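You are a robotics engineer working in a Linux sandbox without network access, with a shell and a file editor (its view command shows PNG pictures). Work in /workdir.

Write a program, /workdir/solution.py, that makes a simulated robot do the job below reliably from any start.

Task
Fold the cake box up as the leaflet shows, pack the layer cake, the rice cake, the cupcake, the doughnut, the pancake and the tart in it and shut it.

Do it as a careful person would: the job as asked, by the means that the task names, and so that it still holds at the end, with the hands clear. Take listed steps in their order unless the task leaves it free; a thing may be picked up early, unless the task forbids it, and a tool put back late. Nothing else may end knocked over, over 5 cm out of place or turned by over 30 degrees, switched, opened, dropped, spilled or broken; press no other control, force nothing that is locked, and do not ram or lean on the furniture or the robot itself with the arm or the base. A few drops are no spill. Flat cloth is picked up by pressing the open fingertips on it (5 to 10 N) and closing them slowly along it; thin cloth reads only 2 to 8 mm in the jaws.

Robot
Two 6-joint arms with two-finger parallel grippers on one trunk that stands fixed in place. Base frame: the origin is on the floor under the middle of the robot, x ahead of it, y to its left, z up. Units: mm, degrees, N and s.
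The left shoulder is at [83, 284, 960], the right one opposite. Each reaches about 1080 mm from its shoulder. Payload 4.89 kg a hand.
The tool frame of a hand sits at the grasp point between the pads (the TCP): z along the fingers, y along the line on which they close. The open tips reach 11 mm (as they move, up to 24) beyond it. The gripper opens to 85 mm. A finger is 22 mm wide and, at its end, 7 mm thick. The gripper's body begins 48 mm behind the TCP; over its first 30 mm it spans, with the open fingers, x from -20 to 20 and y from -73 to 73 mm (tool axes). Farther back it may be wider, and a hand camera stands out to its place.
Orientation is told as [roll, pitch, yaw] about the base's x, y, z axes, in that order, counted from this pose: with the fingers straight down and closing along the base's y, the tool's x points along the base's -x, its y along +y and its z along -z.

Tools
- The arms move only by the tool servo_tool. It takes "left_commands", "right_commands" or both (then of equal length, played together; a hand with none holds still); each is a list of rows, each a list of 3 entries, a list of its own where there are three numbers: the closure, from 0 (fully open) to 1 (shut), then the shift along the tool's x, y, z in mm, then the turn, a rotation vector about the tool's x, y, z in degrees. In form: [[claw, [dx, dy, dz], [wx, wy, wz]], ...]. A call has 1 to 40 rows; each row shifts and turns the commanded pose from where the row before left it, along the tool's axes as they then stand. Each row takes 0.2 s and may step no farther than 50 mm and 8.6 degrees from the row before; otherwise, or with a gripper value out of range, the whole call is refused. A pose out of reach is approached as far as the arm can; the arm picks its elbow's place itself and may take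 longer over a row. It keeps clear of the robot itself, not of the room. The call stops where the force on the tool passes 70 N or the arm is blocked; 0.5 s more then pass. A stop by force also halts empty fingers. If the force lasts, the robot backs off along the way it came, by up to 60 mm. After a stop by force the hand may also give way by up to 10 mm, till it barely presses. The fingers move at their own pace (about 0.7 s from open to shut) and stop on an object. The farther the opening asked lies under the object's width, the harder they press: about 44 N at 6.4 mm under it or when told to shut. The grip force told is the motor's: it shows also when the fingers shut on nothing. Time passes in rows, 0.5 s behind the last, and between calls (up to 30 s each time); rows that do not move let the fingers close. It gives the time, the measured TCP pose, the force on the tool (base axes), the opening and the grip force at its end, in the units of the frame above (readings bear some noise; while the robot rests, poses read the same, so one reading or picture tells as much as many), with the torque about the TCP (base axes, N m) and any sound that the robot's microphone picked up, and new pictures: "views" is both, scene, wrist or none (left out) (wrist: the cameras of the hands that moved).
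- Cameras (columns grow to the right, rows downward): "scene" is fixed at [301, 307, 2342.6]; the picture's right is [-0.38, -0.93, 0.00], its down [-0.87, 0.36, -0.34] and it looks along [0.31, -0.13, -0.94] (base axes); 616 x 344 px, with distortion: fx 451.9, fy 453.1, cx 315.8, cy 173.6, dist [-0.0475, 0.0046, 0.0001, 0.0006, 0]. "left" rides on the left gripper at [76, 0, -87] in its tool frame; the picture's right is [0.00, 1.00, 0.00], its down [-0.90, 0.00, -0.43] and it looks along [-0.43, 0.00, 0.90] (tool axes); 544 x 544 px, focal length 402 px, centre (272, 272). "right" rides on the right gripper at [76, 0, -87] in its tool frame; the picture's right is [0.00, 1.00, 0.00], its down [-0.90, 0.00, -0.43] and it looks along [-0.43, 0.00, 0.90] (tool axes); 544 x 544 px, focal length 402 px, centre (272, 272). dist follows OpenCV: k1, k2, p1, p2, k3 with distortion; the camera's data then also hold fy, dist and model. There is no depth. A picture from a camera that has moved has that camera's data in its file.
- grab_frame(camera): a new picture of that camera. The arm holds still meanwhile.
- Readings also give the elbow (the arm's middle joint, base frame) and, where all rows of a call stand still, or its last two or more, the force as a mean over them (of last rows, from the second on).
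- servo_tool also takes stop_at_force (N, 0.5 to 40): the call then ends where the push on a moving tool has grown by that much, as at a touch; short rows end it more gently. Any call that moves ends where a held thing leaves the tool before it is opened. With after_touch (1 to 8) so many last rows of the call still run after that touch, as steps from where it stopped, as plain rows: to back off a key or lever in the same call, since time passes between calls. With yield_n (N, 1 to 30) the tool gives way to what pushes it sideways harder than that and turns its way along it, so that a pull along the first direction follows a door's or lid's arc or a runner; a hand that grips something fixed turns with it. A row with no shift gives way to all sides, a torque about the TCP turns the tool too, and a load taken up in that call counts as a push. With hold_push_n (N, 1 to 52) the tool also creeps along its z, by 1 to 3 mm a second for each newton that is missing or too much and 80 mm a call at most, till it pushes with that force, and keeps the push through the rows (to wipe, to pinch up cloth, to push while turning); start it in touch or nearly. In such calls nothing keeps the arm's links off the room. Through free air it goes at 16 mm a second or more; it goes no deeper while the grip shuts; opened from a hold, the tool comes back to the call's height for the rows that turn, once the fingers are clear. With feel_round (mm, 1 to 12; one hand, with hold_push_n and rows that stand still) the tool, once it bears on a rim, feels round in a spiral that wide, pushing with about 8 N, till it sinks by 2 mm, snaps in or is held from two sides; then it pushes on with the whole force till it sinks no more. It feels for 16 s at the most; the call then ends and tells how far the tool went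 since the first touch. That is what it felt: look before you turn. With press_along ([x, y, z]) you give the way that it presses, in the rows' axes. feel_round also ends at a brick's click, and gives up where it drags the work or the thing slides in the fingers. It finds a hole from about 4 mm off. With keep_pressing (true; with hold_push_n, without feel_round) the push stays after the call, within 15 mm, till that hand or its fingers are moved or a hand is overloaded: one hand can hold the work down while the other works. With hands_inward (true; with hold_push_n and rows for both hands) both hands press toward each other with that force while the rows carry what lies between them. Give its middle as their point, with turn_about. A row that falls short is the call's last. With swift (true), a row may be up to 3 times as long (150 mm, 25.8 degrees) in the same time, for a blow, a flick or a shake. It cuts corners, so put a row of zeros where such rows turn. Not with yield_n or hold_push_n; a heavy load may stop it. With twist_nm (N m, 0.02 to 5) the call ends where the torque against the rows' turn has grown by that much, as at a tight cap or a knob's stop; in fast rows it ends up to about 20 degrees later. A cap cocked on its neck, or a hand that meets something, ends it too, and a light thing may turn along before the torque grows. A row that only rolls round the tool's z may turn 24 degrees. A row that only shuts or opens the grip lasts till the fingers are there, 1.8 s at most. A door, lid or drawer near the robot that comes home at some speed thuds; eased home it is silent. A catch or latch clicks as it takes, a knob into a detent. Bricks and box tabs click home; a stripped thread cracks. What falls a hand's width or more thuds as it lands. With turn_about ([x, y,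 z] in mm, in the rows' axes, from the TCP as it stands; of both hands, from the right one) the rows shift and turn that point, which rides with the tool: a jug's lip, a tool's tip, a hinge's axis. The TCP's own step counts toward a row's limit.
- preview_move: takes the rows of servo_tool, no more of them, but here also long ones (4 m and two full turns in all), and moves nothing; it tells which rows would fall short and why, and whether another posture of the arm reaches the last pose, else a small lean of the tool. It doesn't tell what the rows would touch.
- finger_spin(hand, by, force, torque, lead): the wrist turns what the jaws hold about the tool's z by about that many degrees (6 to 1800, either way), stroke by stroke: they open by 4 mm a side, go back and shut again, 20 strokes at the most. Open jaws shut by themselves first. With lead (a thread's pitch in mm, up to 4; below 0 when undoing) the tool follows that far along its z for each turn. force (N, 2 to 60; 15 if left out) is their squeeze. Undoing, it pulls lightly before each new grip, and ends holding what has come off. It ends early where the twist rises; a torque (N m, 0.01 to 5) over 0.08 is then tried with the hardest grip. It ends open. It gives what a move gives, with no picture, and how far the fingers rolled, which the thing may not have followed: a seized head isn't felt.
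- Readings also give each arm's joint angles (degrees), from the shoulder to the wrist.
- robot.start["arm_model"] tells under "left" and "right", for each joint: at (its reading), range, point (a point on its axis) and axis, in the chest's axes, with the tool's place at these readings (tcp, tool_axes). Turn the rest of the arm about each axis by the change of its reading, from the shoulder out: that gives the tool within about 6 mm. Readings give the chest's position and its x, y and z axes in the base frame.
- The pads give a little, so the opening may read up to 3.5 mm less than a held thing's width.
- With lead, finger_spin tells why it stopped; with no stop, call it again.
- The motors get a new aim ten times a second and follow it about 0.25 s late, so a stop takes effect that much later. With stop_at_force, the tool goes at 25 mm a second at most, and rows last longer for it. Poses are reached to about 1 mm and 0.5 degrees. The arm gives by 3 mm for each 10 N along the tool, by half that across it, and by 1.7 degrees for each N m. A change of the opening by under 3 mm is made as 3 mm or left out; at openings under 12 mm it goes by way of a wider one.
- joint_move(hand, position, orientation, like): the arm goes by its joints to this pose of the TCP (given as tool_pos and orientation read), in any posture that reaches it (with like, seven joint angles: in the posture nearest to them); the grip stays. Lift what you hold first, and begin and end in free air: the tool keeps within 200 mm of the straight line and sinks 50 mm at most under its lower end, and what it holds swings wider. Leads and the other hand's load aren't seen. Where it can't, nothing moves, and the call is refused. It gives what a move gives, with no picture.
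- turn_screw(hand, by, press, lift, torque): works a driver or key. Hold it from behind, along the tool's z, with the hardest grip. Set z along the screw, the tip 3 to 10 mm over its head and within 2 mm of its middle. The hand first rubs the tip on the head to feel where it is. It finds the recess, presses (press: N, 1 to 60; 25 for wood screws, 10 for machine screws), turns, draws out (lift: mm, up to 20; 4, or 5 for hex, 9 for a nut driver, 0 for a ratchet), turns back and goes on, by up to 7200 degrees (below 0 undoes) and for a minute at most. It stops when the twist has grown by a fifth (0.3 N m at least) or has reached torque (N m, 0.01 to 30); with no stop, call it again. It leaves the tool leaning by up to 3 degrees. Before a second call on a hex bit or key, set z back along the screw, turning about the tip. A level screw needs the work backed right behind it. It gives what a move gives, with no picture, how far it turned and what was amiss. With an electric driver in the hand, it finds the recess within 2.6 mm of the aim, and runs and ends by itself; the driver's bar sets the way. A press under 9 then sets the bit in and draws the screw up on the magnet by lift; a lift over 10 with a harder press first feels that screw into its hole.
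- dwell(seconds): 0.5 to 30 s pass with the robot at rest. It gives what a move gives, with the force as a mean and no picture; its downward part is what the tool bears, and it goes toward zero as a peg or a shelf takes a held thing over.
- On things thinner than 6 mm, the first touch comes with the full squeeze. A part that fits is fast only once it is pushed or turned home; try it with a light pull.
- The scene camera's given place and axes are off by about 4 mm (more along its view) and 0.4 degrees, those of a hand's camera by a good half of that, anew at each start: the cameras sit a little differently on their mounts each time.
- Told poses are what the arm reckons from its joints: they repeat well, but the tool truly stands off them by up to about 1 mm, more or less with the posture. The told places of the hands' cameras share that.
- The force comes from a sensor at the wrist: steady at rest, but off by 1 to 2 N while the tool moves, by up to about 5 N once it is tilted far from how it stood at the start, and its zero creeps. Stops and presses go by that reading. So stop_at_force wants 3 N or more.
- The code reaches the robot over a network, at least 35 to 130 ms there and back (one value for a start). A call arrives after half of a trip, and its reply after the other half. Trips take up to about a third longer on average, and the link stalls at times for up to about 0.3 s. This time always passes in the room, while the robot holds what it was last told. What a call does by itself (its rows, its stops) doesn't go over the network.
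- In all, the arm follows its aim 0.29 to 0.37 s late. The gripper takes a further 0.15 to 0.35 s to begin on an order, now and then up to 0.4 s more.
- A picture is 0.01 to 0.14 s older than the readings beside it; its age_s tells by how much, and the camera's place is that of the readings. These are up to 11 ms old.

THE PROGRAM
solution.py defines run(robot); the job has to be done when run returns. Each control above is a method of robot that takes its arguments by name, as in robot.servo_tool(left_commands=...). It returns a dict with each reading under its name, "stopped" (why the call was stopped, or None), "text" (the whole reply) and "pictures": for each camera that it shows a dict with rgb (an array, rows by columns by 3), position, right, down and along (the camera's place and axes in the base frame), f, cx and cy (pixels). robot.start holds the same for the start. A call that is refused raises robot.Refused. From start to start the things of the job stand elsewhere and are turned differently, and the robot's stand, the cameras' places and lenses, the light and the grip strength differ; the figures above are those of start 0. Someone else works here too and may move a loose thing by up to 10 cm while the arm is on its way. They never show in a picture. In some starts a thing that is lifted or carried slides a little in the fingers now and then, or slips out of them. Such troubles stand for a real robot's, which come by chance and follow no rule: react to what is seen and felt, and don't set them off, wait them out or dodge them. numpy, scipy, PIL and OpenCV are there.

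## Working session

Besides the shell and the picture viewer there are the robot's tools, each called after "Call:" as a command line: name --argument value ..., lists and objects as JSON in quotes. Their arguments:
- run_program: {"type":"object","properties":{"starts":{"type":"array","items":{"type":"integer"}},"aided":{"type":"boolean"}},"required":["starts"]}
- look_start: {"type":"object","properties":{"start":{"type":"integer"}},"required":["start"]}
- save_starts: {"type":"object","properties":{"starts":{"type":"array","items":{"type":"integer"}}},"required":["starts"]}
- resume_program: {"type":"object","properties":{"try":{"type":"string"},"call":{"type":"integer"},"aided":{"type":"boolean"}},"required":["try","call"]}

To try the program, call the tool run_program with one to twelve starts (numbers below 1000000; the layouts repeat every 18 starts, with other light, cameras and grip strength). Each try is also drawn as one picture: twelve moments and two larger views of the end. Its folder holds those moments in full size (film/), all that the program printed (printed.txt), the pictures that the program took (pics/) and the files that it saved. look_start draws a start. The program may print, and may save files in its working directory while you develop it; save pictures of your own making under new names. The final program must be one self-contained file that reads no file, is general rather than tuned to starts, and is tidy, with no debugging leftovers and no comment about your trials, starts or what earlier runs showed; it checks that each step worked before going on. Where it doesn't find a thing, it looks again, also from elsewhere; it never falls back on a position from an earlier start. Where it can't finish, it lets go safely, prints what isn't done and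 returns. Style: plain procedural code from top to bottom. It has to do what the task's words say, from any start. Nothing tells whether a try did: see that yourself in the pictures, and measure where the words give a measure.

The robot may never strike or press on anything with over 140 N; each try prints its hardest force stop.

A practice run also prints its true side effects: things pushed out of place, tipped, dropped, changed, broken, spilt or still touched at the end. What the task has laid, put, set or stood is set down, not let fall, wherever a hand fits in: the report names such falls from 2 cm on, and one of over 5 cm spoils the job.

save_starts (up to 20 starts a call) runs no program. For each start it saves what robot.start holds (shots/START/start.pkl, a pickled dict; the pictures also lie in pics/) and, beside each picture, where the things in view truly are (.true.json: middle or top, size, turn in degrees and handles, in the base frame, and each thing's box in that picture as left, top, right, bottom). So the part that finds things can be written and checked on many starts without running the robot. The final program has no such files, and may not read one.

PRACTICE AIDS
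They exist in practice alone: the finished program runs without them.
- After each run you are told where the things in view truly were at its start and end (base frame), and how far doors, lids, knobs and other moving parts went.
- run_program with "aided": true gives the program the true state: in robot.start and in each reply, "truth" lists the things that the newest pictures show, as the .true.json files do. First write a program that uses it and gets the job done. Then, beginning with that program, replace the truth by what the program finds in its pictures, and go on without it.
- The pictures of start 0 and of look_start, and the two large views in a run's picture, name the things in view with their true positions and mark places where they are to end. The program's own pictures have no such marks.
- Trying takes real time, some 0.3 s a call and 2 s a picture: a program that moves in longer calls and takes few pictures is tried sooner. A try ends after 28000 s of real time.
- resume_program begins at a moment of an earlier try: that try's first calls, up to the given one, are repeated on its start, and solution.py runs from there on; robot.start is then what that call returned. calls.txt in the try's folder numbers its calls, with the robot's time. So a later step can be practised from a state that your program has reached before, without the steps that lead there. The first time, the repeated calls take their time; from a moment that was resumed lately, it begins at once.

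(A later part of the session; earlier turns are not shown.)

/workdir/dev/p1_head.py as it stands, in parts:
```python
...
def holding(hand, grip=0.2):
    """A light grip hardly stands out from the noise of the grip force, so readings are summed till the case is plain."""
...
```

Call:
run_program --starts '[8,6,18,19,21,22,23,27]' --aided true

```text
start 8: the program ran to its end; ended at 805 s after 371 calls; force stops 0; side effects: none; picture: runs/054_start8/film.png
truly, at the start (base frame, mm): cake box middle [846.0, 41.0, 741.0], turned 156.0 degrees; layer cake middle [799.0, 515.0, 765.0], turned -168.0 degrees; cake box inside top [846.0, 39.0, 743.0], turned 156.0 degrees; rice cake middle [879.0, -502.0, 765.0], turned 12.0 degrees; cupcake middle [803.0, 430.0, 767.0], turned -180.0 degrees; doughnut middle [876.0, -417.0, 760.0], turned 0.0 degrees; pancake middle [807.0, 345.0, 761.0], turned -165.0 degrees; tart middle [873.0, -332.0, 761.0], turned 15.0 degrees; cake box lid flap middle [723.0, -235.0, 741.0], turned to 0.0 degrees (shut 90.0, open 0.0); cake box lid middle [762.0, -148.0, 741.0], turned to -0.0 degrees (shut 90.0, open 0.0); cake box left lid wing middle [862.0, -195.0, 741.0], turned to 0.0 degrees (shut 90.0, open 0.0); cake box right lid wing middle [660.0, -105.0, 741.0], turned to 0.0 degrees (shut 90.0, open 0.0); leaf board middle [876.0, -417.0, 745.0], turned 5.0 degrees; cake box right front ear middle [780.0, 188.0, 741.0], turned to -0.0 degrees (shut 90.0, open 0.0); cake box right side middle [736.0, 90.0, 741.0], turned to 0.0 degrees (shut 90.0, open 0.0); cake box back wall middle [803.0, -56.0, 741.0], turned to -0.0 degrees (shut 90.0, open 0.0)
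truly, at the end (base frame, mm): cake box middle [807.0, 76.0, 741.0], turned -180.0 degrees; cake box inside top [807.0, 74.0, 743.0], turned -180.0 degrees; cake box lid middle [807.0, 69.0, 787.0], turned to 94.5 degrees (shut 90.0, open 0.0); cake box back wall middle [808.0, -7.0, 766.0], turned to 87.5 degrees (shut 90.0, open 0.0); cake box right back ear middle [738.0, -3.0, 766.0], turned to 89.5 degrees (shut 90.0, open 0.0); cake box wall top middle [807.0, 155.0, 789.0], turned to 91.6 degrees (shut 90.0, open 0.0); cake box right lid wing middle [718.0, 71.0, 768.0], turned to 97.3 degrees (shut 90.0, open 0.0); cake box left lid wing middle [897.0, 72.0, 768.0], turned to 97.5 degrees (shut 90.0, open 0.0); cake box right side middle [711.0, 75.0, 766.0], turned to 89.7 degrees (shut 90.0, open 0.0); cake box left side middle [904.0, 77.0, 766.0], turned to 89.6 degrees (shut 90.0, open 0.0); cake box lid flap middle [807.0, 146.0, 764.0], turned to 85.2 degrees (shut 90.0, open 0.0); cake box inner wall middle [807.0, 151.0, 766.0], turned to 87.6 degrees (shut 90.0, open 0.0); cake box front wall middle [807.0, 158.0, 766.0], turned to 89.4 degrees (shut 90.0, open 0.0); cake box right front ear middle [739.0, 154.0, 766.0], turned to 89.6 degrees (shut 90.0, open 0.0); leaf board middle [876.0, -417.0, 745.0], turned 5.0 degrees
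truly, parts that move: cake box lid flap turns from 90 (shut) to 0 (open) degrees: 0 at the start, 0 to 106.2 on the way, 85.2 at the end; cake box lid turns from 90 (shut) to 0 (open) degrees: -0 at the start, -1.1 to 94.5 on the way, 94.5 at the end; cake box left lid wing turns from 90 (shut) to 0 (open) degrees: 0 at the start, 0 to 167 on the way, 97.5 at the end; cake box right lid wing turns from 90 (shut) to 0 (open) degrees: 0 at the start, -0.8 to 166.5 on the way, 97.3 at the end; cake box right front ear turns from 90 (shut) to 0 (open) degrees: -0 at the start, -32.3 to 157.8 on the way, 89.6 at the end; cake box right side turns from 90 (shut) to 0 (open) degrees: 0 at the start, 0 to 147.6 on the way, 89.7 at the end; cake box back wall turns from 90 (shut) to 0 (open) degrees: -0 at the start, -0.1 to 90.8 on the way, 87.5 at the end; cake box right back ear turns from 90 (shut) to 0 (open) degrees: 0 at the start, -32.3 to 164.4 on the way, 89.5 at the end
The box is folded, packed and shut.

start 6: the program ran to its end; ended at 862 s after 391 calls; force stops 0; side effects: none; picture: runs/054_start6/film.png
truly, at the start (base frame, mm): cake box middle [767.0, 5.0, 741.0], turned -161.0 degrees; layer cake middle [711.0, 414.0, 765.0], turned -85.0 degrees; cake box inside top [767.0, 3.0, 743.0], turned -161.0 degrees; rice cake middle [755.0, -373.0, 765.0], turned -153.0 degrees; cupcake middle [796.0, 407.0, 767.0], turned -97.0 degrees; doughnut middle [781.0, -455.0, 760.0], turned -165.0 degrees; pancake middle [881.0, 401.0, 761.0], turned -82.0 degrees; tart middle [807.0, -536.0, 761.0], turned -150.0 degrees; cake box inner wall middle [716.0, 156.0, 741.0], turned to 0.0 degrees (shut 90.0, open 0.0); cake box wall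 top middle [725.0, 131.0, 741.0], turned to -0.0 degrees (shut 90.0, open 0.0); cake box right front ear middle [618.0, 68.0, 741.0], turned to -0.0 degrees (shut 90.0, open 0.0); cake box front wall middle [733.0, 105.0, 741.0], turned to -0.0 degrees (shut 90.0, open 0.0); cake box left front ear middle [847.0, 145.0, 741.0], turned to -0.0 degrees (shut 90.0, open 0.0); leaf board middle [796.0, 407.0, 745.0], turned -92.0 degrees; cake box right back ear middle [686.0, -133.0, 741.0], turned to 0.0 degrees (shut 90.0, open 0.0); cake box right lid wing middle [729.0, -229.0, 741.0], turned to 0.0 degrees (shut 90.0, open 0.0)
truly, at the end (base frame, mm): cake box middle [708.0, 51.0, 741.0], turned 179.0 degrees; cake box inside top [708.0, 49.0, 743.0], turned 179.0 degrees; cake box lid middle [708.0, 44.0, 787.0], turned to 94.2 degrees (shut 90.0, open 0.0); cake box back wall middle [707.0, -32.0, 766.0], turned to 87.5 degrees (shut 90.0, open 0.0); cake box wall top middle [709.0, 130.0, 790.0], turned to 90.1 degrees (shut 90.0, open 0.0); cake box right back ear middle [637.0, -26.0, 766.0], turned to 89.5 degrees (shut 90.0, open 0.0); cake box right lid wing middle [619.0, 48.0, 769.0], turned to 99.1 degrees (shut 90.0, open 0.0); cake box left lid wing middle [797.0, 45.0, 769.0], turned to 97.8 degrees (shut 90.0, open 0.0); cake box right side middle [611.0, 52.0, 766.0], turned to 89.5 degrees (shut 90.0, open 0.0); cake box left side middle [804.0, 50.0, 766.0], turned to 89.5 degrees (shut 90.0, open 0.0); cake box lid flap middle [709.0, 121.0, 765.0], turned to 85.5 degrees (shut 90.0, open 0.0); cake box inner wall middle [709.0, 126.0, 766.0], turned to 89.0 degrees (shut 90.0, open 0.0); cake box front wall middle [709.0, 133.0, 766.0],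 turned to 89.4 degrees (shut 90.0, open 0.0); cake box right front ear middle [641.0, 130.0, 766.0], turned to 89.6 degrees (shut 90.0, open 0.0); leaf board middle [776.0, -456.0, 745.0], turned -157.0 degrees
truly, parts that move: cake box inner wall turns from 90 (shut) to 0 (open) degrees: 0 at the start, 0 to 109.1 on the way, 89 at the end; cake box wall top turns from 90 (shut) to 0 (open) degrees: -0 at the start, -0 to 98.1 on the way, 90.1 at the end; cake box right front ear turns from 90 (shut) to 0 (open) degrees: -0 at the start, -34.1 to 157.9 on the way, 89.6 at the end; cake box front wall turns from 90 (shut) to 0 (open) degrees: -0 at the start, -0 to 90.5 on the way, 89.4 at the end; cake box left front ear turns from 90 (shut) to 0 (open) degrees: -0 at the start, -27.9 to 155.6 on the way, 89.6 at the end; cake box right back ear turns from 90 (shut) to 0 (open) degrees: 0 at the start, -34.1 to 162.1 on the way, 89.5 at the end; cake box right lid wing turns from 90 (shut) to 0 (open) degrees: 0 at the start, 0 to 168.9 on the way, 99.1 at the end; cake box right side turns from 90 (shut) to 0 (open) degrees: 0 at the start, -0.5 to 148.1 on the way, 89.5 at the end
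The box is folded, packed and shut.

start 18: the program ran to its end; ended at 825 s after 375 calls; force stops 0; side effects: none; picture: runs/054_start18/film.png
truly, at the start (base frame, mm): cake box middle [842.0, 8.0, 741.0], turned 17.0 degrees; layer cake middle [879.0, 631.0, 765.0], turned 155.0 degrees; cake box inside top [841.0, 10.0, 743.0], turned 17.0 degrees; rice cake middle [758.0, -331.0, 765.0], turned -52.0 degrees; cupcake middle [831.0, 561.0, 767.0], turned 143.0 degrees; doughnut middle [833.0, -290.0, 760.0], turned -64.0 degrees; pancake middle [782.0, 491.0, 761.0], turned 158.0 degrees; tart middle [908.0, -250.0, 761.0], turned -49.0 degrees; cake box lid flap middle [751.0, 297.0, 741.0], turned to 0.0 degrees (shut 90.0, open 0.0); cake box left front ear middle [759.0, -130.0, 741.0], turned to -0.0 degrees (shut 90.0, open 0.0); cake box left lid wing middle [674.0, 175.0, 741.0], turned to 0.0 degrees (shut 90.0, open 0.0); cake box left side middle [727.0, -28.0, 741.0], turned to 0.0 degrees (shut 90.0, open 0.0); cake box lid middle [780.0, 205.0, 741.0], turned to 0.0 degrees (shut 90.0, open 0.0); leaf board middle [833.0, -290.0, 745.0], turned -59.0 degrees; cake box left back ear middle [695.0, 72.0, 741.0], turned to 0.0 degrees (shut 90.0, open 0.0); cake box front wall middle [873.0, -93.0, 741.0], turned to -0.0 degrees (shut 90.0, open 0.0)
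truly, at the end (base frame, mm): cake box middle [707.0, -48.0, 741.0], turned 1.0 degrees; layer cake middle [653.0, -13.0, 758.0], turned -179.0 degrees; cake box inside top [707.0, -46.0, 743.0], turned 1.0 degrees; rice cake middle [655.0, -79.0, 758.0], turned 1.0 degrees; cupcake middle [703.0, -8.0, 760.0], turned 135.0 degrees; doughnut middle [707.0, -70.0, 753.0], turned -71.0 degrees; pancake middle [756.0, -9.0, 754.0], turned -179.0 degrees; tart middle [761.0, -71.0, 754.0], turned -59.0 degrees; cake box lid middle [707.0, -41.0, 786.0], turned to 94.5 degrees (shut 90.0, open 0.0); cake box back wall middle [706.0, 35.0, 766.0], turned to 87.7 degrees (shut 90.0, open 0.0); cake box wall top middle [709.0, -126.0, 789.0], turned to 91.8 degrees (shut 90.0, open 0.0); cake box left back ear middle [636.0, 29.0, 766.0], turned to 91.5 degrees (shut 90.0, open 0.0); cake box right back ear middle [775.0, 32.0, 766.0], turned to 90.8 degrees (shut 90.0, open 0.0); cake box left lid wing middle [618.0, -45.0, 768.0], turned to 99.1 degrees (shut 90.0, open 0.0); cake box right lid wing middle [797.0, -41.0, 768.0], turned to 98.3 degrees (shut 90.0, open 0.0); cake box left side middle [611.0, -50.0, 766.0], turned to 89.7 degrees (shut 90.0, open 0.0)
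truly, parts that move: cake box lid flap turns from 90 (shut) to 0 (open) degrees: 0 at the start, 0 to 103.7 on the way, 85.2 at the end; cake box left front ear turns from 90 (shut) to 0 (open) degrees: -0 at the start, -34 to 159.2 on the way, 89.6 at the end; cake box left lid wing turns from 90 (shut) to 0 (open) degrees: 0 at the start, -0.1 to 168.9 on the way, 99.1 at the end; cake box left side turns from 90 (shut) to 0 (open) degrees: 0 at the start, -0.5 to 148 on the way, 89.7 at the end; cake box lid turns from 90 (shut) to 0 (open) degrees: 0 at the start, -1.2 to 94.5 on the way, 94.5 at the end; cake box left back ear turns from 90 (shut) to 0 (open) degrees: 0 at the start, -34 to 162.9 on the way, 91.5 at the end; cake box front wall turns from 90 (shut) to 0 (open) degrees: -0 at the start, -0 to 90.5 on the way, 89.4 at the end; cake box back wall turns from 90 (shut) to 0 (open) degrees: -0 at the start, -0.1 to 90.7 on the way, 87.7 at the end
The box is folded, packed and shut.

start 19: the program ran to its end; ended at 852 s after 385 calls; force stops 0; side effects: none; picture: runs/054_start19/film.png
truly, at the start (base frame, mm): cake box middle [784.0, 136.0, 741.0], turned 169.0 degrees; layer cake middle [862.0, 413.0, 765.0], turned 65.0 degrees; cake box inside top [783.0, 134.0, 743.0], turned 169.0 degrees; rice cake middle [798.0, -318.0, 765.0], turned -73.0 degrees; cupcake middle [792.0, 461.0, 767.0], turned 53.0 degrees; doughnut middle [882.0, -307.0, 760.0], turned -85.0 degrees; pancake middle [722.0, 510.0, 761.0], turned 68.0 degrees; tart middle [967.0, -296.0, 761.0], turned -70.0 degrees; cake box right front ear middle [685.0, 264.0, 741.0], turned to -0.0 degrees (shut 90.0, open 0.0); leaf board middle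 [792.0, 461.0, 745.0], turned 58.0 degrees; cake box inner wall middle [813.0, 293.0, 741.0], turned to 0.0 degrees (shut 90.0, open 0.0); cake box wall top middle [808.0, 267.0, 741.0], turned to -0.0 degrees (shut 90.0, open 0.0); cake box front wall middle [803.0, 240.0, 741.0], turned to -0.0 degrees (shut 90.0, open 0.0); cake box right side middle [665.0, 158.0, 741.0], turned to 0.0 degrees (shut 90.0, open 0.0)
truly, at the end (base frame, mm): cake box middle [706.0, 68.0, 741.0], turned -179.0 degrees; cake box inside top [706.0, 66.0, 743.0], turned -179.0 degrees; cake box lid middle [706.0, 61.0, 787.0], turned to 94.3 degrees (shut 90.0, open 0.0); cake box back wall middle [707.0, -15.0, 766.0], turned to 87.6 degrees (shut 90.0, open 0.0); cake box wall top middle [705.0, 146.0, 789.0], turned to 94.5 degrees (shut 90.0, open 0.0); cake box right lid wing middle [617.0, 62.0, 769.0], turned to 99.0 degrees (shut 90.0, open 0.0); cake box left lid wing middle [796.0, 65.0, 769.0], turned to 98.0 degrees (shut 90.0, open 0.0); cake box right side middle [610.0, 67.0, 766.0], turned to 89.9 degrees (shut 90.0, open 0.0); cake box left side middle [803.0, 69.0, 766.0], turned to 89.7 degrees (shut 90.0, open 0.0); cake box lid flap middle [706.0, 138.0, 765.0], turned to 85.4 degrees (shut 90.0, open 0.0); cake box inner wall middle [705.0, 143.0, 765.0], turned to 84.7 degrees (shut 90.0, open 0.0); cake box front wall middle [705.0, 150.0, 766.0], turned to 89.4 degrees (shut 90.0, open 0.0); cake box right front ear middle [638.0, 146.0, 766.0], turned to 89.6 degrees (shut 90.0, open 0.0); leaf board middle [882.0, -307.0, 745.0], turned -80.0 degrees; box leaflet middle [1116.0, 8.0, 873.0], turned -102.0 degrees
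truly, parts that move: cake box right front ear turns from 90 (shut) to 0 (open) degrees: -0 at the start, -35.2 to 157.7 on the way, 89.6 at the end; cake box inner wall turns from 90 (shut) to 0 (open) degrees: 0 at the start, 0 to 109 on the way, 84.7 at the end; cake box wall top turns from 90 (shut) to 0 (open) degrees: -0 at the start, -0 to 97.9 on the way, 94.5 at the end; cake box front wall turns from 90 (shut) to 0 (open) degrees: -0 at the start, -0 to 90.5 on the way, 89.4 at the end; cake box right side turns from 90 (shut) to 0 (open) degrees: 0 at the start, 0 to 148.3 on the way, 89.9 at the end; cake box lid flap turns from 90 (shut) to 0 (open) degrees: 0 at the start, 0 to 103.6 on the way, 85.4 at the end; cake box right back ear turns from 90 (shut) to 0 (open) degrees: 0 at the start, -35.1 to 163.7 on the way, 90.3 at the end; cake box right lid wing turns from 90 (shut) to 0 (open) degrees: 0 at the start, -0.3 to 168.7 on the way, 99 at the end
The box is folded, packed and shut.

start 21: the program ran to its end; ended at 899 s after 454 calls; force stops 0; side effects: none; picture: runs/054_start21/film.png
truly, at the start (base frame, mm): cake box middle [738.0, -48.0, 741.0], turned 176.0 degrees; layer cake middle [772.0, 440.0, 765.0], turned -129.0 degrees; cake box inside top [738.0, -50.0, 743.0], turned 176.0 degrees; rice cake middle [963.0, -575.0, 765.0], turned 41.0 degrees; cupcake middle [828.0, 376.0, 767.0], turned -141.0 degrees; doughnut middle [918.0, -502.0, 760.0], turned 29.0 degrees; pancake middle [885.0, 312.0, 761.0], turned -126.0 degrees; tart middle [874.0, -430.0, 761.0], turned 44.0 degrees; cake box right lid wing middle [614.0, -249.0, 741.0], turned to 0.0 degrees (shut 90.0, open 0.0); cake box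 right back ear middle [611.0, -144.0, 741.0], turned to 0.0 degrees (shut 90.0, open 0.0); cake box lid middle [724.0, -254.0, 741.0], turned to 0.0 degrees (shut 90.0, open 0.0); cake box lid flap middle [717.0, -349.0, 741.0], turned to 0.0 degrees (shut 90.0, open 0.0); cake box back wall middle [731.0, -153.0, 741.0], turned to -0.0 degrees (shut 90.0, open 0.0); cake box right side middle [618.0, -39.0, 741.0], turned to 0.0 degrees (shut 90.0, open 0.0); cake box left lid wing middle [834.0, -264.0, 741.0], turned to 0.0 degrees (shut 90.0, open 0.0); cake box left back ear middle [851.0, -161.0, 741.0], turned to 0.0 degrees (shut 90.0, open 0.0)
truly, at the end (base frame, mm): cake box inside top [708.0, 49.0, 743.0], turned 179.0 degrees; cake box lid middle [708.0, 44.0, 786.0], turned to 94.4 degrees (shut 90.0, open 0.0); cake box back wall middle [707.0, -32.0, 766.0], turned to 88.0 degrees (shut 90.0, open 0.0); cake box wall top middle [710.0, 129.0, 789.0], turned to 92.5 degrees (shut 90.0, open 0.0); cake box right back ear middle [638.0, -27.0, 766.0], turned to 89.5 degrees (shut 90.0, open 0.0); cake box right lid wing middle [619.0, 48.0, 768.0], turned to 99.6 degrees (shut 90.0, open 0.0); cake box left lid wing middle [798.0, 45.0, 768.0], turned to 98.3 degrees (shut 90.0, open 0.0); cake box right side middle [612.0, 52.0, 766.0], turned to 89.7 degrees (shut 90.0, open 0.0); cake box left side middle [805.0, 49.0, 766.0], turned to 89.6 degrees (shut 90.0, open 0.0); cake box inner wall middle [710.0, 125.0, 766.0], turned to 86.7 degrees (shut 90.0, open 0.0); cake box lid flap middle [710.0, 121.0, 763.0], turned to 85.3 degrees (shut 90.0, open 0.0); cake box front wall middle [710.0, 132.0, 766.0], turned to 89.4 degrees (shut 90.0,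 open 0.0); cake box right front ear middle [642.0, 130.0, 766.0], turned to 89.6 degrees (shut 90.0, open 0.0); leaf board middle [918.0, -502.0, 745.0], turned 34.0 degrees
truly, parts that move: cake box right lid wing turns from 90 (shut) to 0 (open) degrees: 0 at the start, -0.4 to 170.1 on the way, 99.6 at the end; cake box right back ear turns from 90 (shut) to 0 (open) degrees: 0 at the start, -30.7 to 162 on the way, 89.5 at the end; cake box lid turns from 90 (shut) to 0 (open) degrees: 0 at the start, -1.2 to 94.4 on the way, 94.4 at the end; cake box lid flap turns from 90 (shut) to 0 (open) degrees: 0 at the start, 0 to 106.2 on the way, 85.3 at the end; cake box back wall turns from 90 (shut) to 0 (open) degrees: -0 at the start, -0.1 to 90.7 on the way, 88 at the end; cake box right side turns from 90 (shut) to 0 (open) degrees: 0 at the start, -0.4 to 147.3 on the way, 89.7 at the end; cake box left lid wing turns from 90 (shut) to 0 (open) degrees: 0 at the start, 0 to 170.1 on the way, 98.3 at the end; cake box left back ear turns from 90 (shut) to 0 (open) degrees: 0 at the start, -27.9 to 158.6 on the way, 89.4 at the end
The box is folded, packed and shut.

start 22: the program ran to its end; ended at 877 s after 397 calls; force stops 0; side effects: none; picture: runs/054_start22/film.png
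truly, at the start (base frame, mm): cake box middle [738.0, 53.0, 741.0], turned 171.0 degrees; layer cake middle [756.0, 562.0, 765.0], turned -133.0 degrees; cake box inside top [737.0, 51.0, 743.0], turned 171.0 degrees; rice cake middle [827.0, -518.0, 765.0], turned 7.0 degrees; cupcake middle [807.0, 494.0, 767.0], turned -145.0 degrees; doughnut middle [831.0, -433.0, 760.0], turned -5.0 degrees; pancake middle [858.0, 426.0, 761.0], turned -130.0 degrees; tart middle [834.0, -348.0, 761.0], turned 10.0 degrees; cake box right lid wing middle [596.0, -137.0, 741.0], turned to 0.0 degrees (shut 90.0, open 0.0); cake box lid middle [705.0, -151.0, 741.0], turned to -0.0 degrees (shut 90.0, open 0.0); cake box lid flap middle [690.0, -246.0, 741.0], turned to 0.0 degrees (shut 90.0, open 0.0); cake box right back ear middle [602.0, -33.0, 741.0], turned to 0.0 degrees (shut 90.0, open 0.0); cake box back wall middle [721.0, -52.0, 741.0], turned to -0.0 degrees (shut 90.0, open 0.0); cake box right front ear middle [635.0, 177.0, 741.0], turned to -0.0 degrees (shut 90.0, open 0.0); cake box left lid wing middle [814.0, -172.0, 741.0], turned to 0.0 degrees (shut 90.0, open 0.0); cake box inner wall middle [763.0, 211.0, 741.0], turned to -0.0 degrees (shut 90.0, open 0.0)
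truly, at the end (base frame, mm): cake box inside top [707.0, 51.0, 743.0], turned 179.0 degrees; cake box lid middle [707.0, 45.0, 787.0], turned to 94.0 degrees (shut 90.0, open 0.0); cake box back wall middle [706.0, -30.0, 766.0], turned to 87.8 degrees (shut 90.0, open 0.0); cake box wall top middle [709.0, 131.0, 790.0], turned to 90.1 degrees (shut 90.0, open 0.0); cake box right back ear middle [636.0, -23.0, 766.0], turned to 92.1 degrees (shut 90.0, open 0.0); cake box right lid wing middle [618.0, 50.0, 769.0], turned to 99.1 degrees (shut 90.0, open 0.0); cake box left lid wing middle [797.0, 46.0, 769.0], turned to 98.2 degrees (shut 90.0, open 0.0); cake box right side middle [611.0, 54.0, 766.0], turned to 89.6 degrees (shut 90.0, open 0.0); cake box left side middle [804.0, 50.0, 766.0], turned to 89.6 degrees (shut 90.0, open 0.0); cake box lid flap middle [709.0, 123.0, 765.0], turned to 85.7 degrees (shut 90.0, open 0.0); cake box inner wall middle [709.0, 127.0, 766.0], turned to 89.0 degrees (shut 90.0, open 0.0); cake box front wall middle [709.0, 134.0, 766.0], turned to 89.4 degrees (shut 90.0, open 0.0); cake box right front ear middle [642.0, 132.0, 766.0], turned to 89.6 degrees (shut 90.0, open 0.0); leaf board middle [831.0, -433.0, 745.0], turned 0.0 degrees; box leaflet middle [1106.0, 69.0, 873.0], turned -82.0 degrees
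truly, parts that move: cake box right lid wing turns from 90 (shut) to 0 (open) degrees: 0 at the start, 0 to 168.7 on the way, 99.1 at the end; cake box lid turns from 90 (shut) to 0 (open) degrees: -0 at the start, -1.1 to 94 on the way, 94 at the end; cake box lid flap turns from 90 (shut) to 0 (open) degrees: 0 at the start, 0 to 103.2 on the way, 85.7 at the end; cake box right back ear turns from 90 (shut) to 0 (open) degrees: 0 at the start, -40.9 to 162.1 on the way, 92.1 at the end; cake box back wall turns from 90 (shut) to 0 (open) degrees: -0 at the start, -0.1 to 90.7 on the way, 87.8 at the end; cake box right front ear turns from 90 (shut) to 0 (open) degrees: -0 at the start, -41 to 156.3 on the way, 89.6 at the end; cake box left lid wing turns from 90 (shut) to 0 (open) degrees: 0 at the start, 0 to 169.1 on the way, 98.2 at the end; cake box inner wall turns from 90 (shut) to 0 (open) degrees: -0 at the start, -0 to 110.2 on the way, 89 at the end
The box is folded, packed and shut.

start 23: the program ran to its end; ended at 851 s after 419 calls; force stops 0; side effects: none; picture: runs/054_start23/film.png
truly, at the start (base frame, mm): cake box middle [788.0, -121.0, 741.0], turned 10.0 degrees; layer cake middle [885.0, 280.0, 765.0], turned 73.0 degrees; cake box inside top [788.0, -119.0, 743.0], turned 10.0 degrees; rice cake middle [805.0, -437.0, 765.0], turned -86.0 degrees; cupcake middle [809.0, 318.0, 767.0], turned 61.0 degrees; doughnut middle [890.0, -446.0, 760.0], turned -98.0 degrees; pancake middle [733.0, 357.0, 761.0], turned 76.0 degrees; tart middle [975.0, -455.0, 761.0], turned -83.0 degrees; cake box left front ear middle [688.0, -247.0, 741.0], turned to -0.0 degrees (shut 90.0, open 0.0); cake box left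 side middle [669.0, -142.0, 741.0], turned to 0.0 degrees (shut 90.0, open 0.0); cake box wall top middle [811.0, -252.0, 741.0], turned to -0.0 degrees (shut 90.0, open 0.0); cake box front wall middle [806.0, -225.0, 741.0], turned to -0.0 degrees (shut 90.0, open 0.0); cake box inner wall middle [815.0, -279.0, 741.0], turned to 0.0 degrees (shut 90.0, open 0.0); cake box lid flap middle [737.0, 177.0, 741.0], turned to 0.0 degrees (shut 90.0, open 0.0); cake box left lid wing middle [644.0, 66.0, 741.0], turned to 0.0 degrees (shut 90.0, open 0.0); cake box lid middle [753.0, 82.0, 741.0], turned to 0.0 degrees (shut 90.0, open 0.0)
truly, at the end (base frame, mm): cake box middle [707.0, -63.0, 741.0], turned 0.0 degrees; layer cake middle [654.0, -28.0, 758.0], turned 1.0 degrees; cake box inside top [707.0, -62.0, 743.0], turned 0.0 degrees; rice cake middle [653.0, -94.0, 758.0], turned 0.0 degrees; cupcake middle [704.0, -23.0, 760.0], turned 70.0 degrees; doughnut middle [705.0, -87.0, 753.0], turned -102.0 degrees; pancake middle [756.0, -25.0, 754.0], turned 1.0 degrees; tart middle [760.0, -88.0, 754.0], turned -81.0 degrees; cake box lid middle [707.0, -56.0, 787.0], turned to 94.4 degrees (shut 90.0, open 0.0); cake box back wall middle [707.0, 19.0, 766.0], turned to 87.7 degrees (shut 90.0, open 0.0); cake box wall top middle [707.0, -142.0, 790.0], turned to 85.7 degrees (shut 90.0, open 0.0); cake box left back ear middle [637.0, 14.0, 765.0], turned to 91.3 degrees (shut 90.0, open 0.0); cake box right back ear middle [776.0, 15.0, 766.0], turned to 91.3 degrees (shut 90.0, open 0.0); cake box left lid wing middle [618.0, -59.0, 768.0], turned to 98.3 degrees (shut 90.0, open 0.0); cake box right lid wing middle [797.0, -58.0, 768.0], turned to 97.6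 degrees (shut 90.0, open 0.0); cake box left side middle [611.0, -64.0, 766.0], turned to 90.0 degrees (shut 90.0, open 0.0)
truly, parts that move: cake box left front ear turns from 90 (shut) to 0 (open) degrees: -0 at the start, -37 to 158.9 on the way, 89.6 at the end; cake box left side turns from 90 (shut) to 0 (open) degrees: 0 at the start, -0.8 to 148.7 on the way, 90 at the end; cake box wall top turns from 90 (shut) to 0 (open) degrees: -0 at the start, -0 to 98 on the way, 85.7 at the end; cake box front wall turns from 90 (shut) to 0 (open) degrees: -0 at the start, -0 to 90.5 on the way, 89.4 at the end; cake box inner wall turns from 90 (shut) to 0 (open) degrees: 0 at the start, 0 to 109 on the way, 93.5 at the end; cake box lid flap turns from 90 (shut) to 0 (open) degrees: 0 at the start, 0 to 102.3 on the way, 85.3 at the end; cake box left lid wing turns from 90 (shut) to 0 (open) degrees: 0 at the start, -0.3 to 167.7 on the way, 98.3 at the end; cake box lid turns from 90 (shut) to 0 (open) degrees: 0 at the start, -1.1 to 94.4 on the way, 94.4 at the end
The box is folded, packed and shut.

start 27: the program ran to its end; ended at 820 s after 374 calls; force stops 0; side effects: none; picture: runs/054_start27/film.png
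truly, at the start (base frame, mm): cake box middle [801.0, 7.0, 741.0], turned 158.0 degrees; layer cake middle [928.0, 481.0, 765.0], turned 126.0 degrees; cake box inside top [800.0, 5.0, 743.0], turned 158.0 degrees; rice cake middle [860.0, -359.0, 765.0], turned 149.0 degrees; cupcake middle [851.0, 443.0, 767.0], turned 114.0 degrees; doughnut middle [804.0, -424.0, 760.0], turned 137.0 degrees; pancake middle [775.0, 405.0, 761.0], turned 129.0 degrees; tart middle [748.0, -488.0, 761.0], turned 152.0 degrees; cake box lid flap middle [689.0, -274.0, 741.0], turned to 0.0 degrees (shut 90.0, open 0.0); cake box lid middle [724.0, -185.0, 741.0], turned to 0.0 degrees (shut 90.0, open 0.0); cake box left lid wing middle [826.0, -228.0, 741.0], turned to 0.0 degrees (shut 90.0, open 0.0); cake box right lid wing middle [620.0, -146.0, 741.0], turned to 0.0 degrees (shut 90.0, open 0.0); cake box back wall middle [761.0, -91.0, 741.0], turned to -0.0 degrees (shut 90.0, open 0.0); leaf board middle [804.0, -424.0, 745.0], turned 142.0 degrees; cake box left back ear middle [874.0, -135.0, 741.0], turned to 0.0 degrees (shut 90.0, open 0.0); cake box right back ear middle [650.0, -46.0, 741.0], turned to 0.0 degrees (shut 90.0, open 0.0)
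truly, at the end (base frame, mm): cake box middle [707.0, 49.0, 741.0], turned 179.0 degrees; cake box inside top [707.0, 47.0, 743.0], turned 179.0 degrees; cake box lid middle [707.0, 42.0, 787.0], turned to 94.1 degrees (shut 90.0, open 0.0); cake box back wall middle [706.0, -34.0, 766.0], turned to 87.5 degrees (shut 90.0, open 0.0); cake box wall top middle [709.0, 128.0, 789.0], turned to 94.3 degrees (shut 90.0, open 0.0); cake box right back ear middle [637.0, -28.0, 765.0], turned to 89.4 degrees (shut 90.0, open 0.0); cake box right lid wing middle [618.0, 46.0, 769.0], turned to 99.5 degrees (shut 90.0, open 0.0); cake box left lid wing middle [797.0, 43.0, 769.0], turned to 98.2 degrees (shut 90.0, open 0.0); cake box right side middle [611.0, 50.0, 766.0], turned to 90.0 degrees (shut 90.0, open 0.0); cake box left side middle [804.0, 48.0, 766.0], turned to 89.7 degrees (shut 90.0, open 0.0); cake box lid flap middle [708.0, 119.0, 766.0], turned to 85.6 degrees (shut 90.0, open 0.0); cake box inner wall middle [708.0, 124.0, 765.0], turned to 84.8 degrees (shut 90.0, open 0.0); cake box front wall middle [709.0, 131.0, 766.0], turned to 89.4 degrees (shut 90.0, open 0.0); cake box right front ear middle [641.0, 128.0, 766.0], turned to 89.6 degrees (shut 90.0, open 0.0); leaf board middle [804.0, -424.0, 745.0], turned 142.0 degrees; box leaflet middle [1079.0, -51.0, 873.0], turned -92.0 degrees
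truly, parts that move: cake box lid flap turns from 90 (shut) to 0 (open) degrees: 0 at the start, 0 to 103.8 on the way, 85.6 at the end; cake box lid turns from 90 (shut) to 0 (open) degrees: 0 at the start, -1.1 to 94.1 on the way, 94.1 at the end; cake box left lid wing turns from 90 (shut) to 0 (open) degrees: 0 at the start, 0 to 168.7 on the way, 98.2 at the end; cake box right lid wing turns from 90 (shut) to 0 (open) degrees: 0 at the start, -0.2 to 169.7 on the way, 99.5 at the end; cake box back wall turns from 90 (shut) to 0 (open) degrees: -0 at the start, -0.1 to 90.7 on the way, 87.5 at the end; cake box left back ear turns from 90 (shut) to 0 (open) degrees: 0 at the start, -27.9 to 158.8 on the way, 89.4 at the end; cake box right back ear turns from 90 (shut) to 0 (open) degrees: 0 at the start, -42.4 to 163.1 on the way, 89.4 at the end; cake box right front ear turns from 90 (shut) to 0 (open) degrees: -0 at the start, -42.5 to 158.3 on the way, 89.6 at the end
The box is folded, packed and shut.
```

```bash
cd /workdir && mkdir -p good054 && cp dev/p*.py good054/; for r in runs/054_*; do echo $r $(grep -c "^pick" $r/trace.txt) picks $(grep -c "holding.*False" $r/trace.txt) false; grep "^card\|lid_is\|set_down.*False\|pick.*None\|  !" $r/trace.txt | grep -v "click" | cut -c1-130; done; ls *.png dev/*.png 2>/dev/null | head -30
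```

```text
runs/054_start18 6 picks 1 false
card 0.0
lid_is_sh #375 True (47, np.float64(0.9181758068854661)) bw=88 lbe=92 llw=99 ls=90 l=94 rbe=91 rlw=98 wt=92
runs/054_start19 7 picks 1 false
card 0.0
pick #240 rice cake L None gap32.0 sq0.1
lid_is_sh #385 True (48, np.float64(0.9162425931403985)) bw=88 lbe=90 llw=98 l=94 rbe=90 rlw=99 rs=90 wt=94
runs/054_start21 8 picks 3 false
card 0.0
set_down #237 False [ -29.  -186.9   78. ]
pick #263 layer cake F None gap31.6 sq0.0
lid_is_sh #454 True (46, np.float64(0.9613617183158909)) bw=88 lbe=89 llw=98 l=94 rbe=90 rlw=100 rs=90 wt=92
runs/054_start22 6 picks 0 false
card 0.0
lid_is_sh #397 True (47, np.float64(0.9632456571252069)) bw=88 lbe=93 llw=98 l=94 rbe=92 rlw=99 rs=90 wt=90
runs/054_start23 7 picks 1 false
card 0.0
pick #313 doughnut F None gap44.5 sq0.0
lid_is_sh #419 True (48, np.float64(0.9126427193991599)) bw=88 lbe=91 llw=98 ls=90 l=94 rbe=91 rlw=98 wt=86
runs/054_start27 6 picks 0 false
card 0.0
lid_is_sh #374 True (48, np.float64(0.9712053077721942)) bw=88 lbe=89 llw=98 l=94 rbe=89 rlw=100 rs=90 wt=94
runs/054_start6 6 picks 0 false
card 0.0
lid_is_sh #391 True (49, np.float64(0.9688615098215452)) bw=88 lbe=89 llw=98 l=94 rbe=90 rlw=99 rs=90 wt=90
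runs/054_start8 6 picks 0 false
card 0.0
lid_is_sh #371 True (48, np.float64(0.9856841458708653)) bw=88 lbe=89 llw=98 l=94 rbe=90 rlw=97 rs=90 wt=92
```

View /workdir/runs/054_start21/film.png

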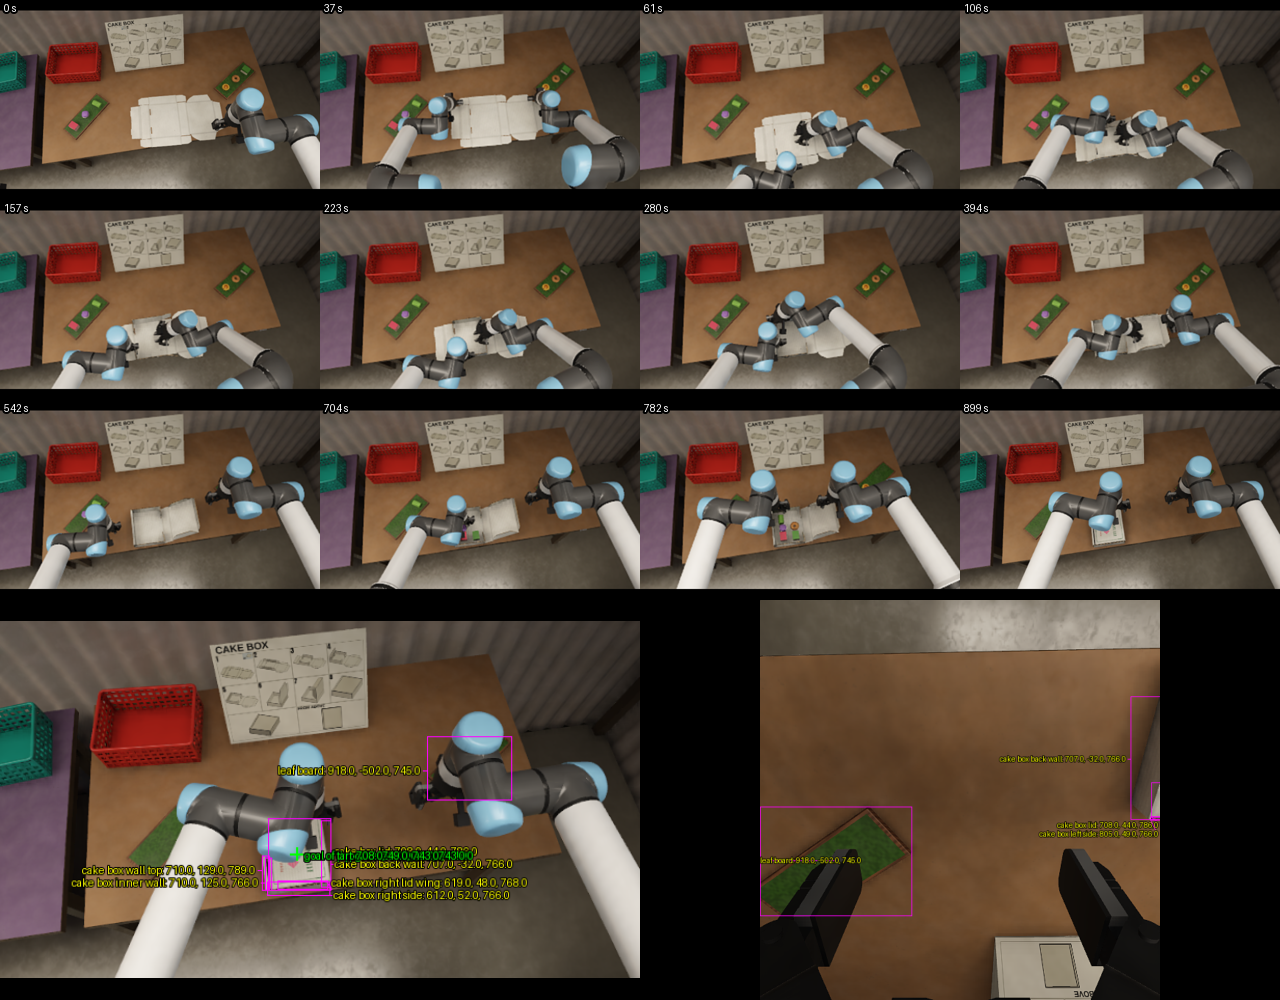

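```bash
cd /workdir && find . -iname "*leaf*" | head; ls runs | head -12; ls runs/003*/pics runs/001*/pics runs/002*/pics 2>/dev/null | head -30; ls /tmp/*.png | head -30
```

```text
002_start1
003_start0
004_start0
005_start0
006_start0
007_start0
008_start0
009_start0
010_start0
011_start0
012_start0
013_start0
runs/002_start1/pics:
000_left.json
000_left.png
000_right.json
000_right.png
000_scene.json
000_scene.png

runs/003_start0/pics:
000_left.json
000_left.png
000_right.json
000_right.png
000_scene.json
000_scene.png
001_left.json
001_left.png
002_left.json
002_left.png
004_left.json
004_left.png
005_left.json
005_left.png
006_left.json
006_left.png
007_left.json
007_left.png
009_left.json
009_left.png
010_left.json
/tmp/a.png
/tmp/all.png
/tmp/b.png
/tmp/show.png
```

```bash
cd /workdir && ls runs/003_start0/pics/*.png | tr '\n' ' '; python3 - <<'EOF'
import cv2,glob,numpy as np
fs=sorted(glob.glob('runs/003_start0/pics/0*_left.png'))[:12]
ims=[cv2.resize(cv2.imread(f),(272,272)) for f in fs]
while len(ims)%6: ims.append(ims[0]*0)
cv2.imwrite('/tmp/a.png',np.vstack([np.hstack(ims[k:k+6]) for k in range(0,len(ims),6)]))
EOF
```

```text
runs/003_start0/pics/000_left.png runs/003_start0/pics/000_right.png runs/003_start0/pics/000_scene.png runs/003_start0/pics/001_left.png runs/003_start0/pics/002_left.png runs/003_start0/pics/004_left.png runs/003_start0/pics/005_left.png runs/003_start0/pics/006_left.png runs/003_start0/pics/007_left.png runs/003_start0/pics/009_left.png runs/003_start0/pics/010_left.png runs/003_start0/pics/011_left.png runs/003_start0/pics/013_left.png runs/003_start0/pics/014_left.png runs/003_start0/pics/015_left.png runs/003_start0/pics/016_left.png runs/003_start0/pics/018_left.png 
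```

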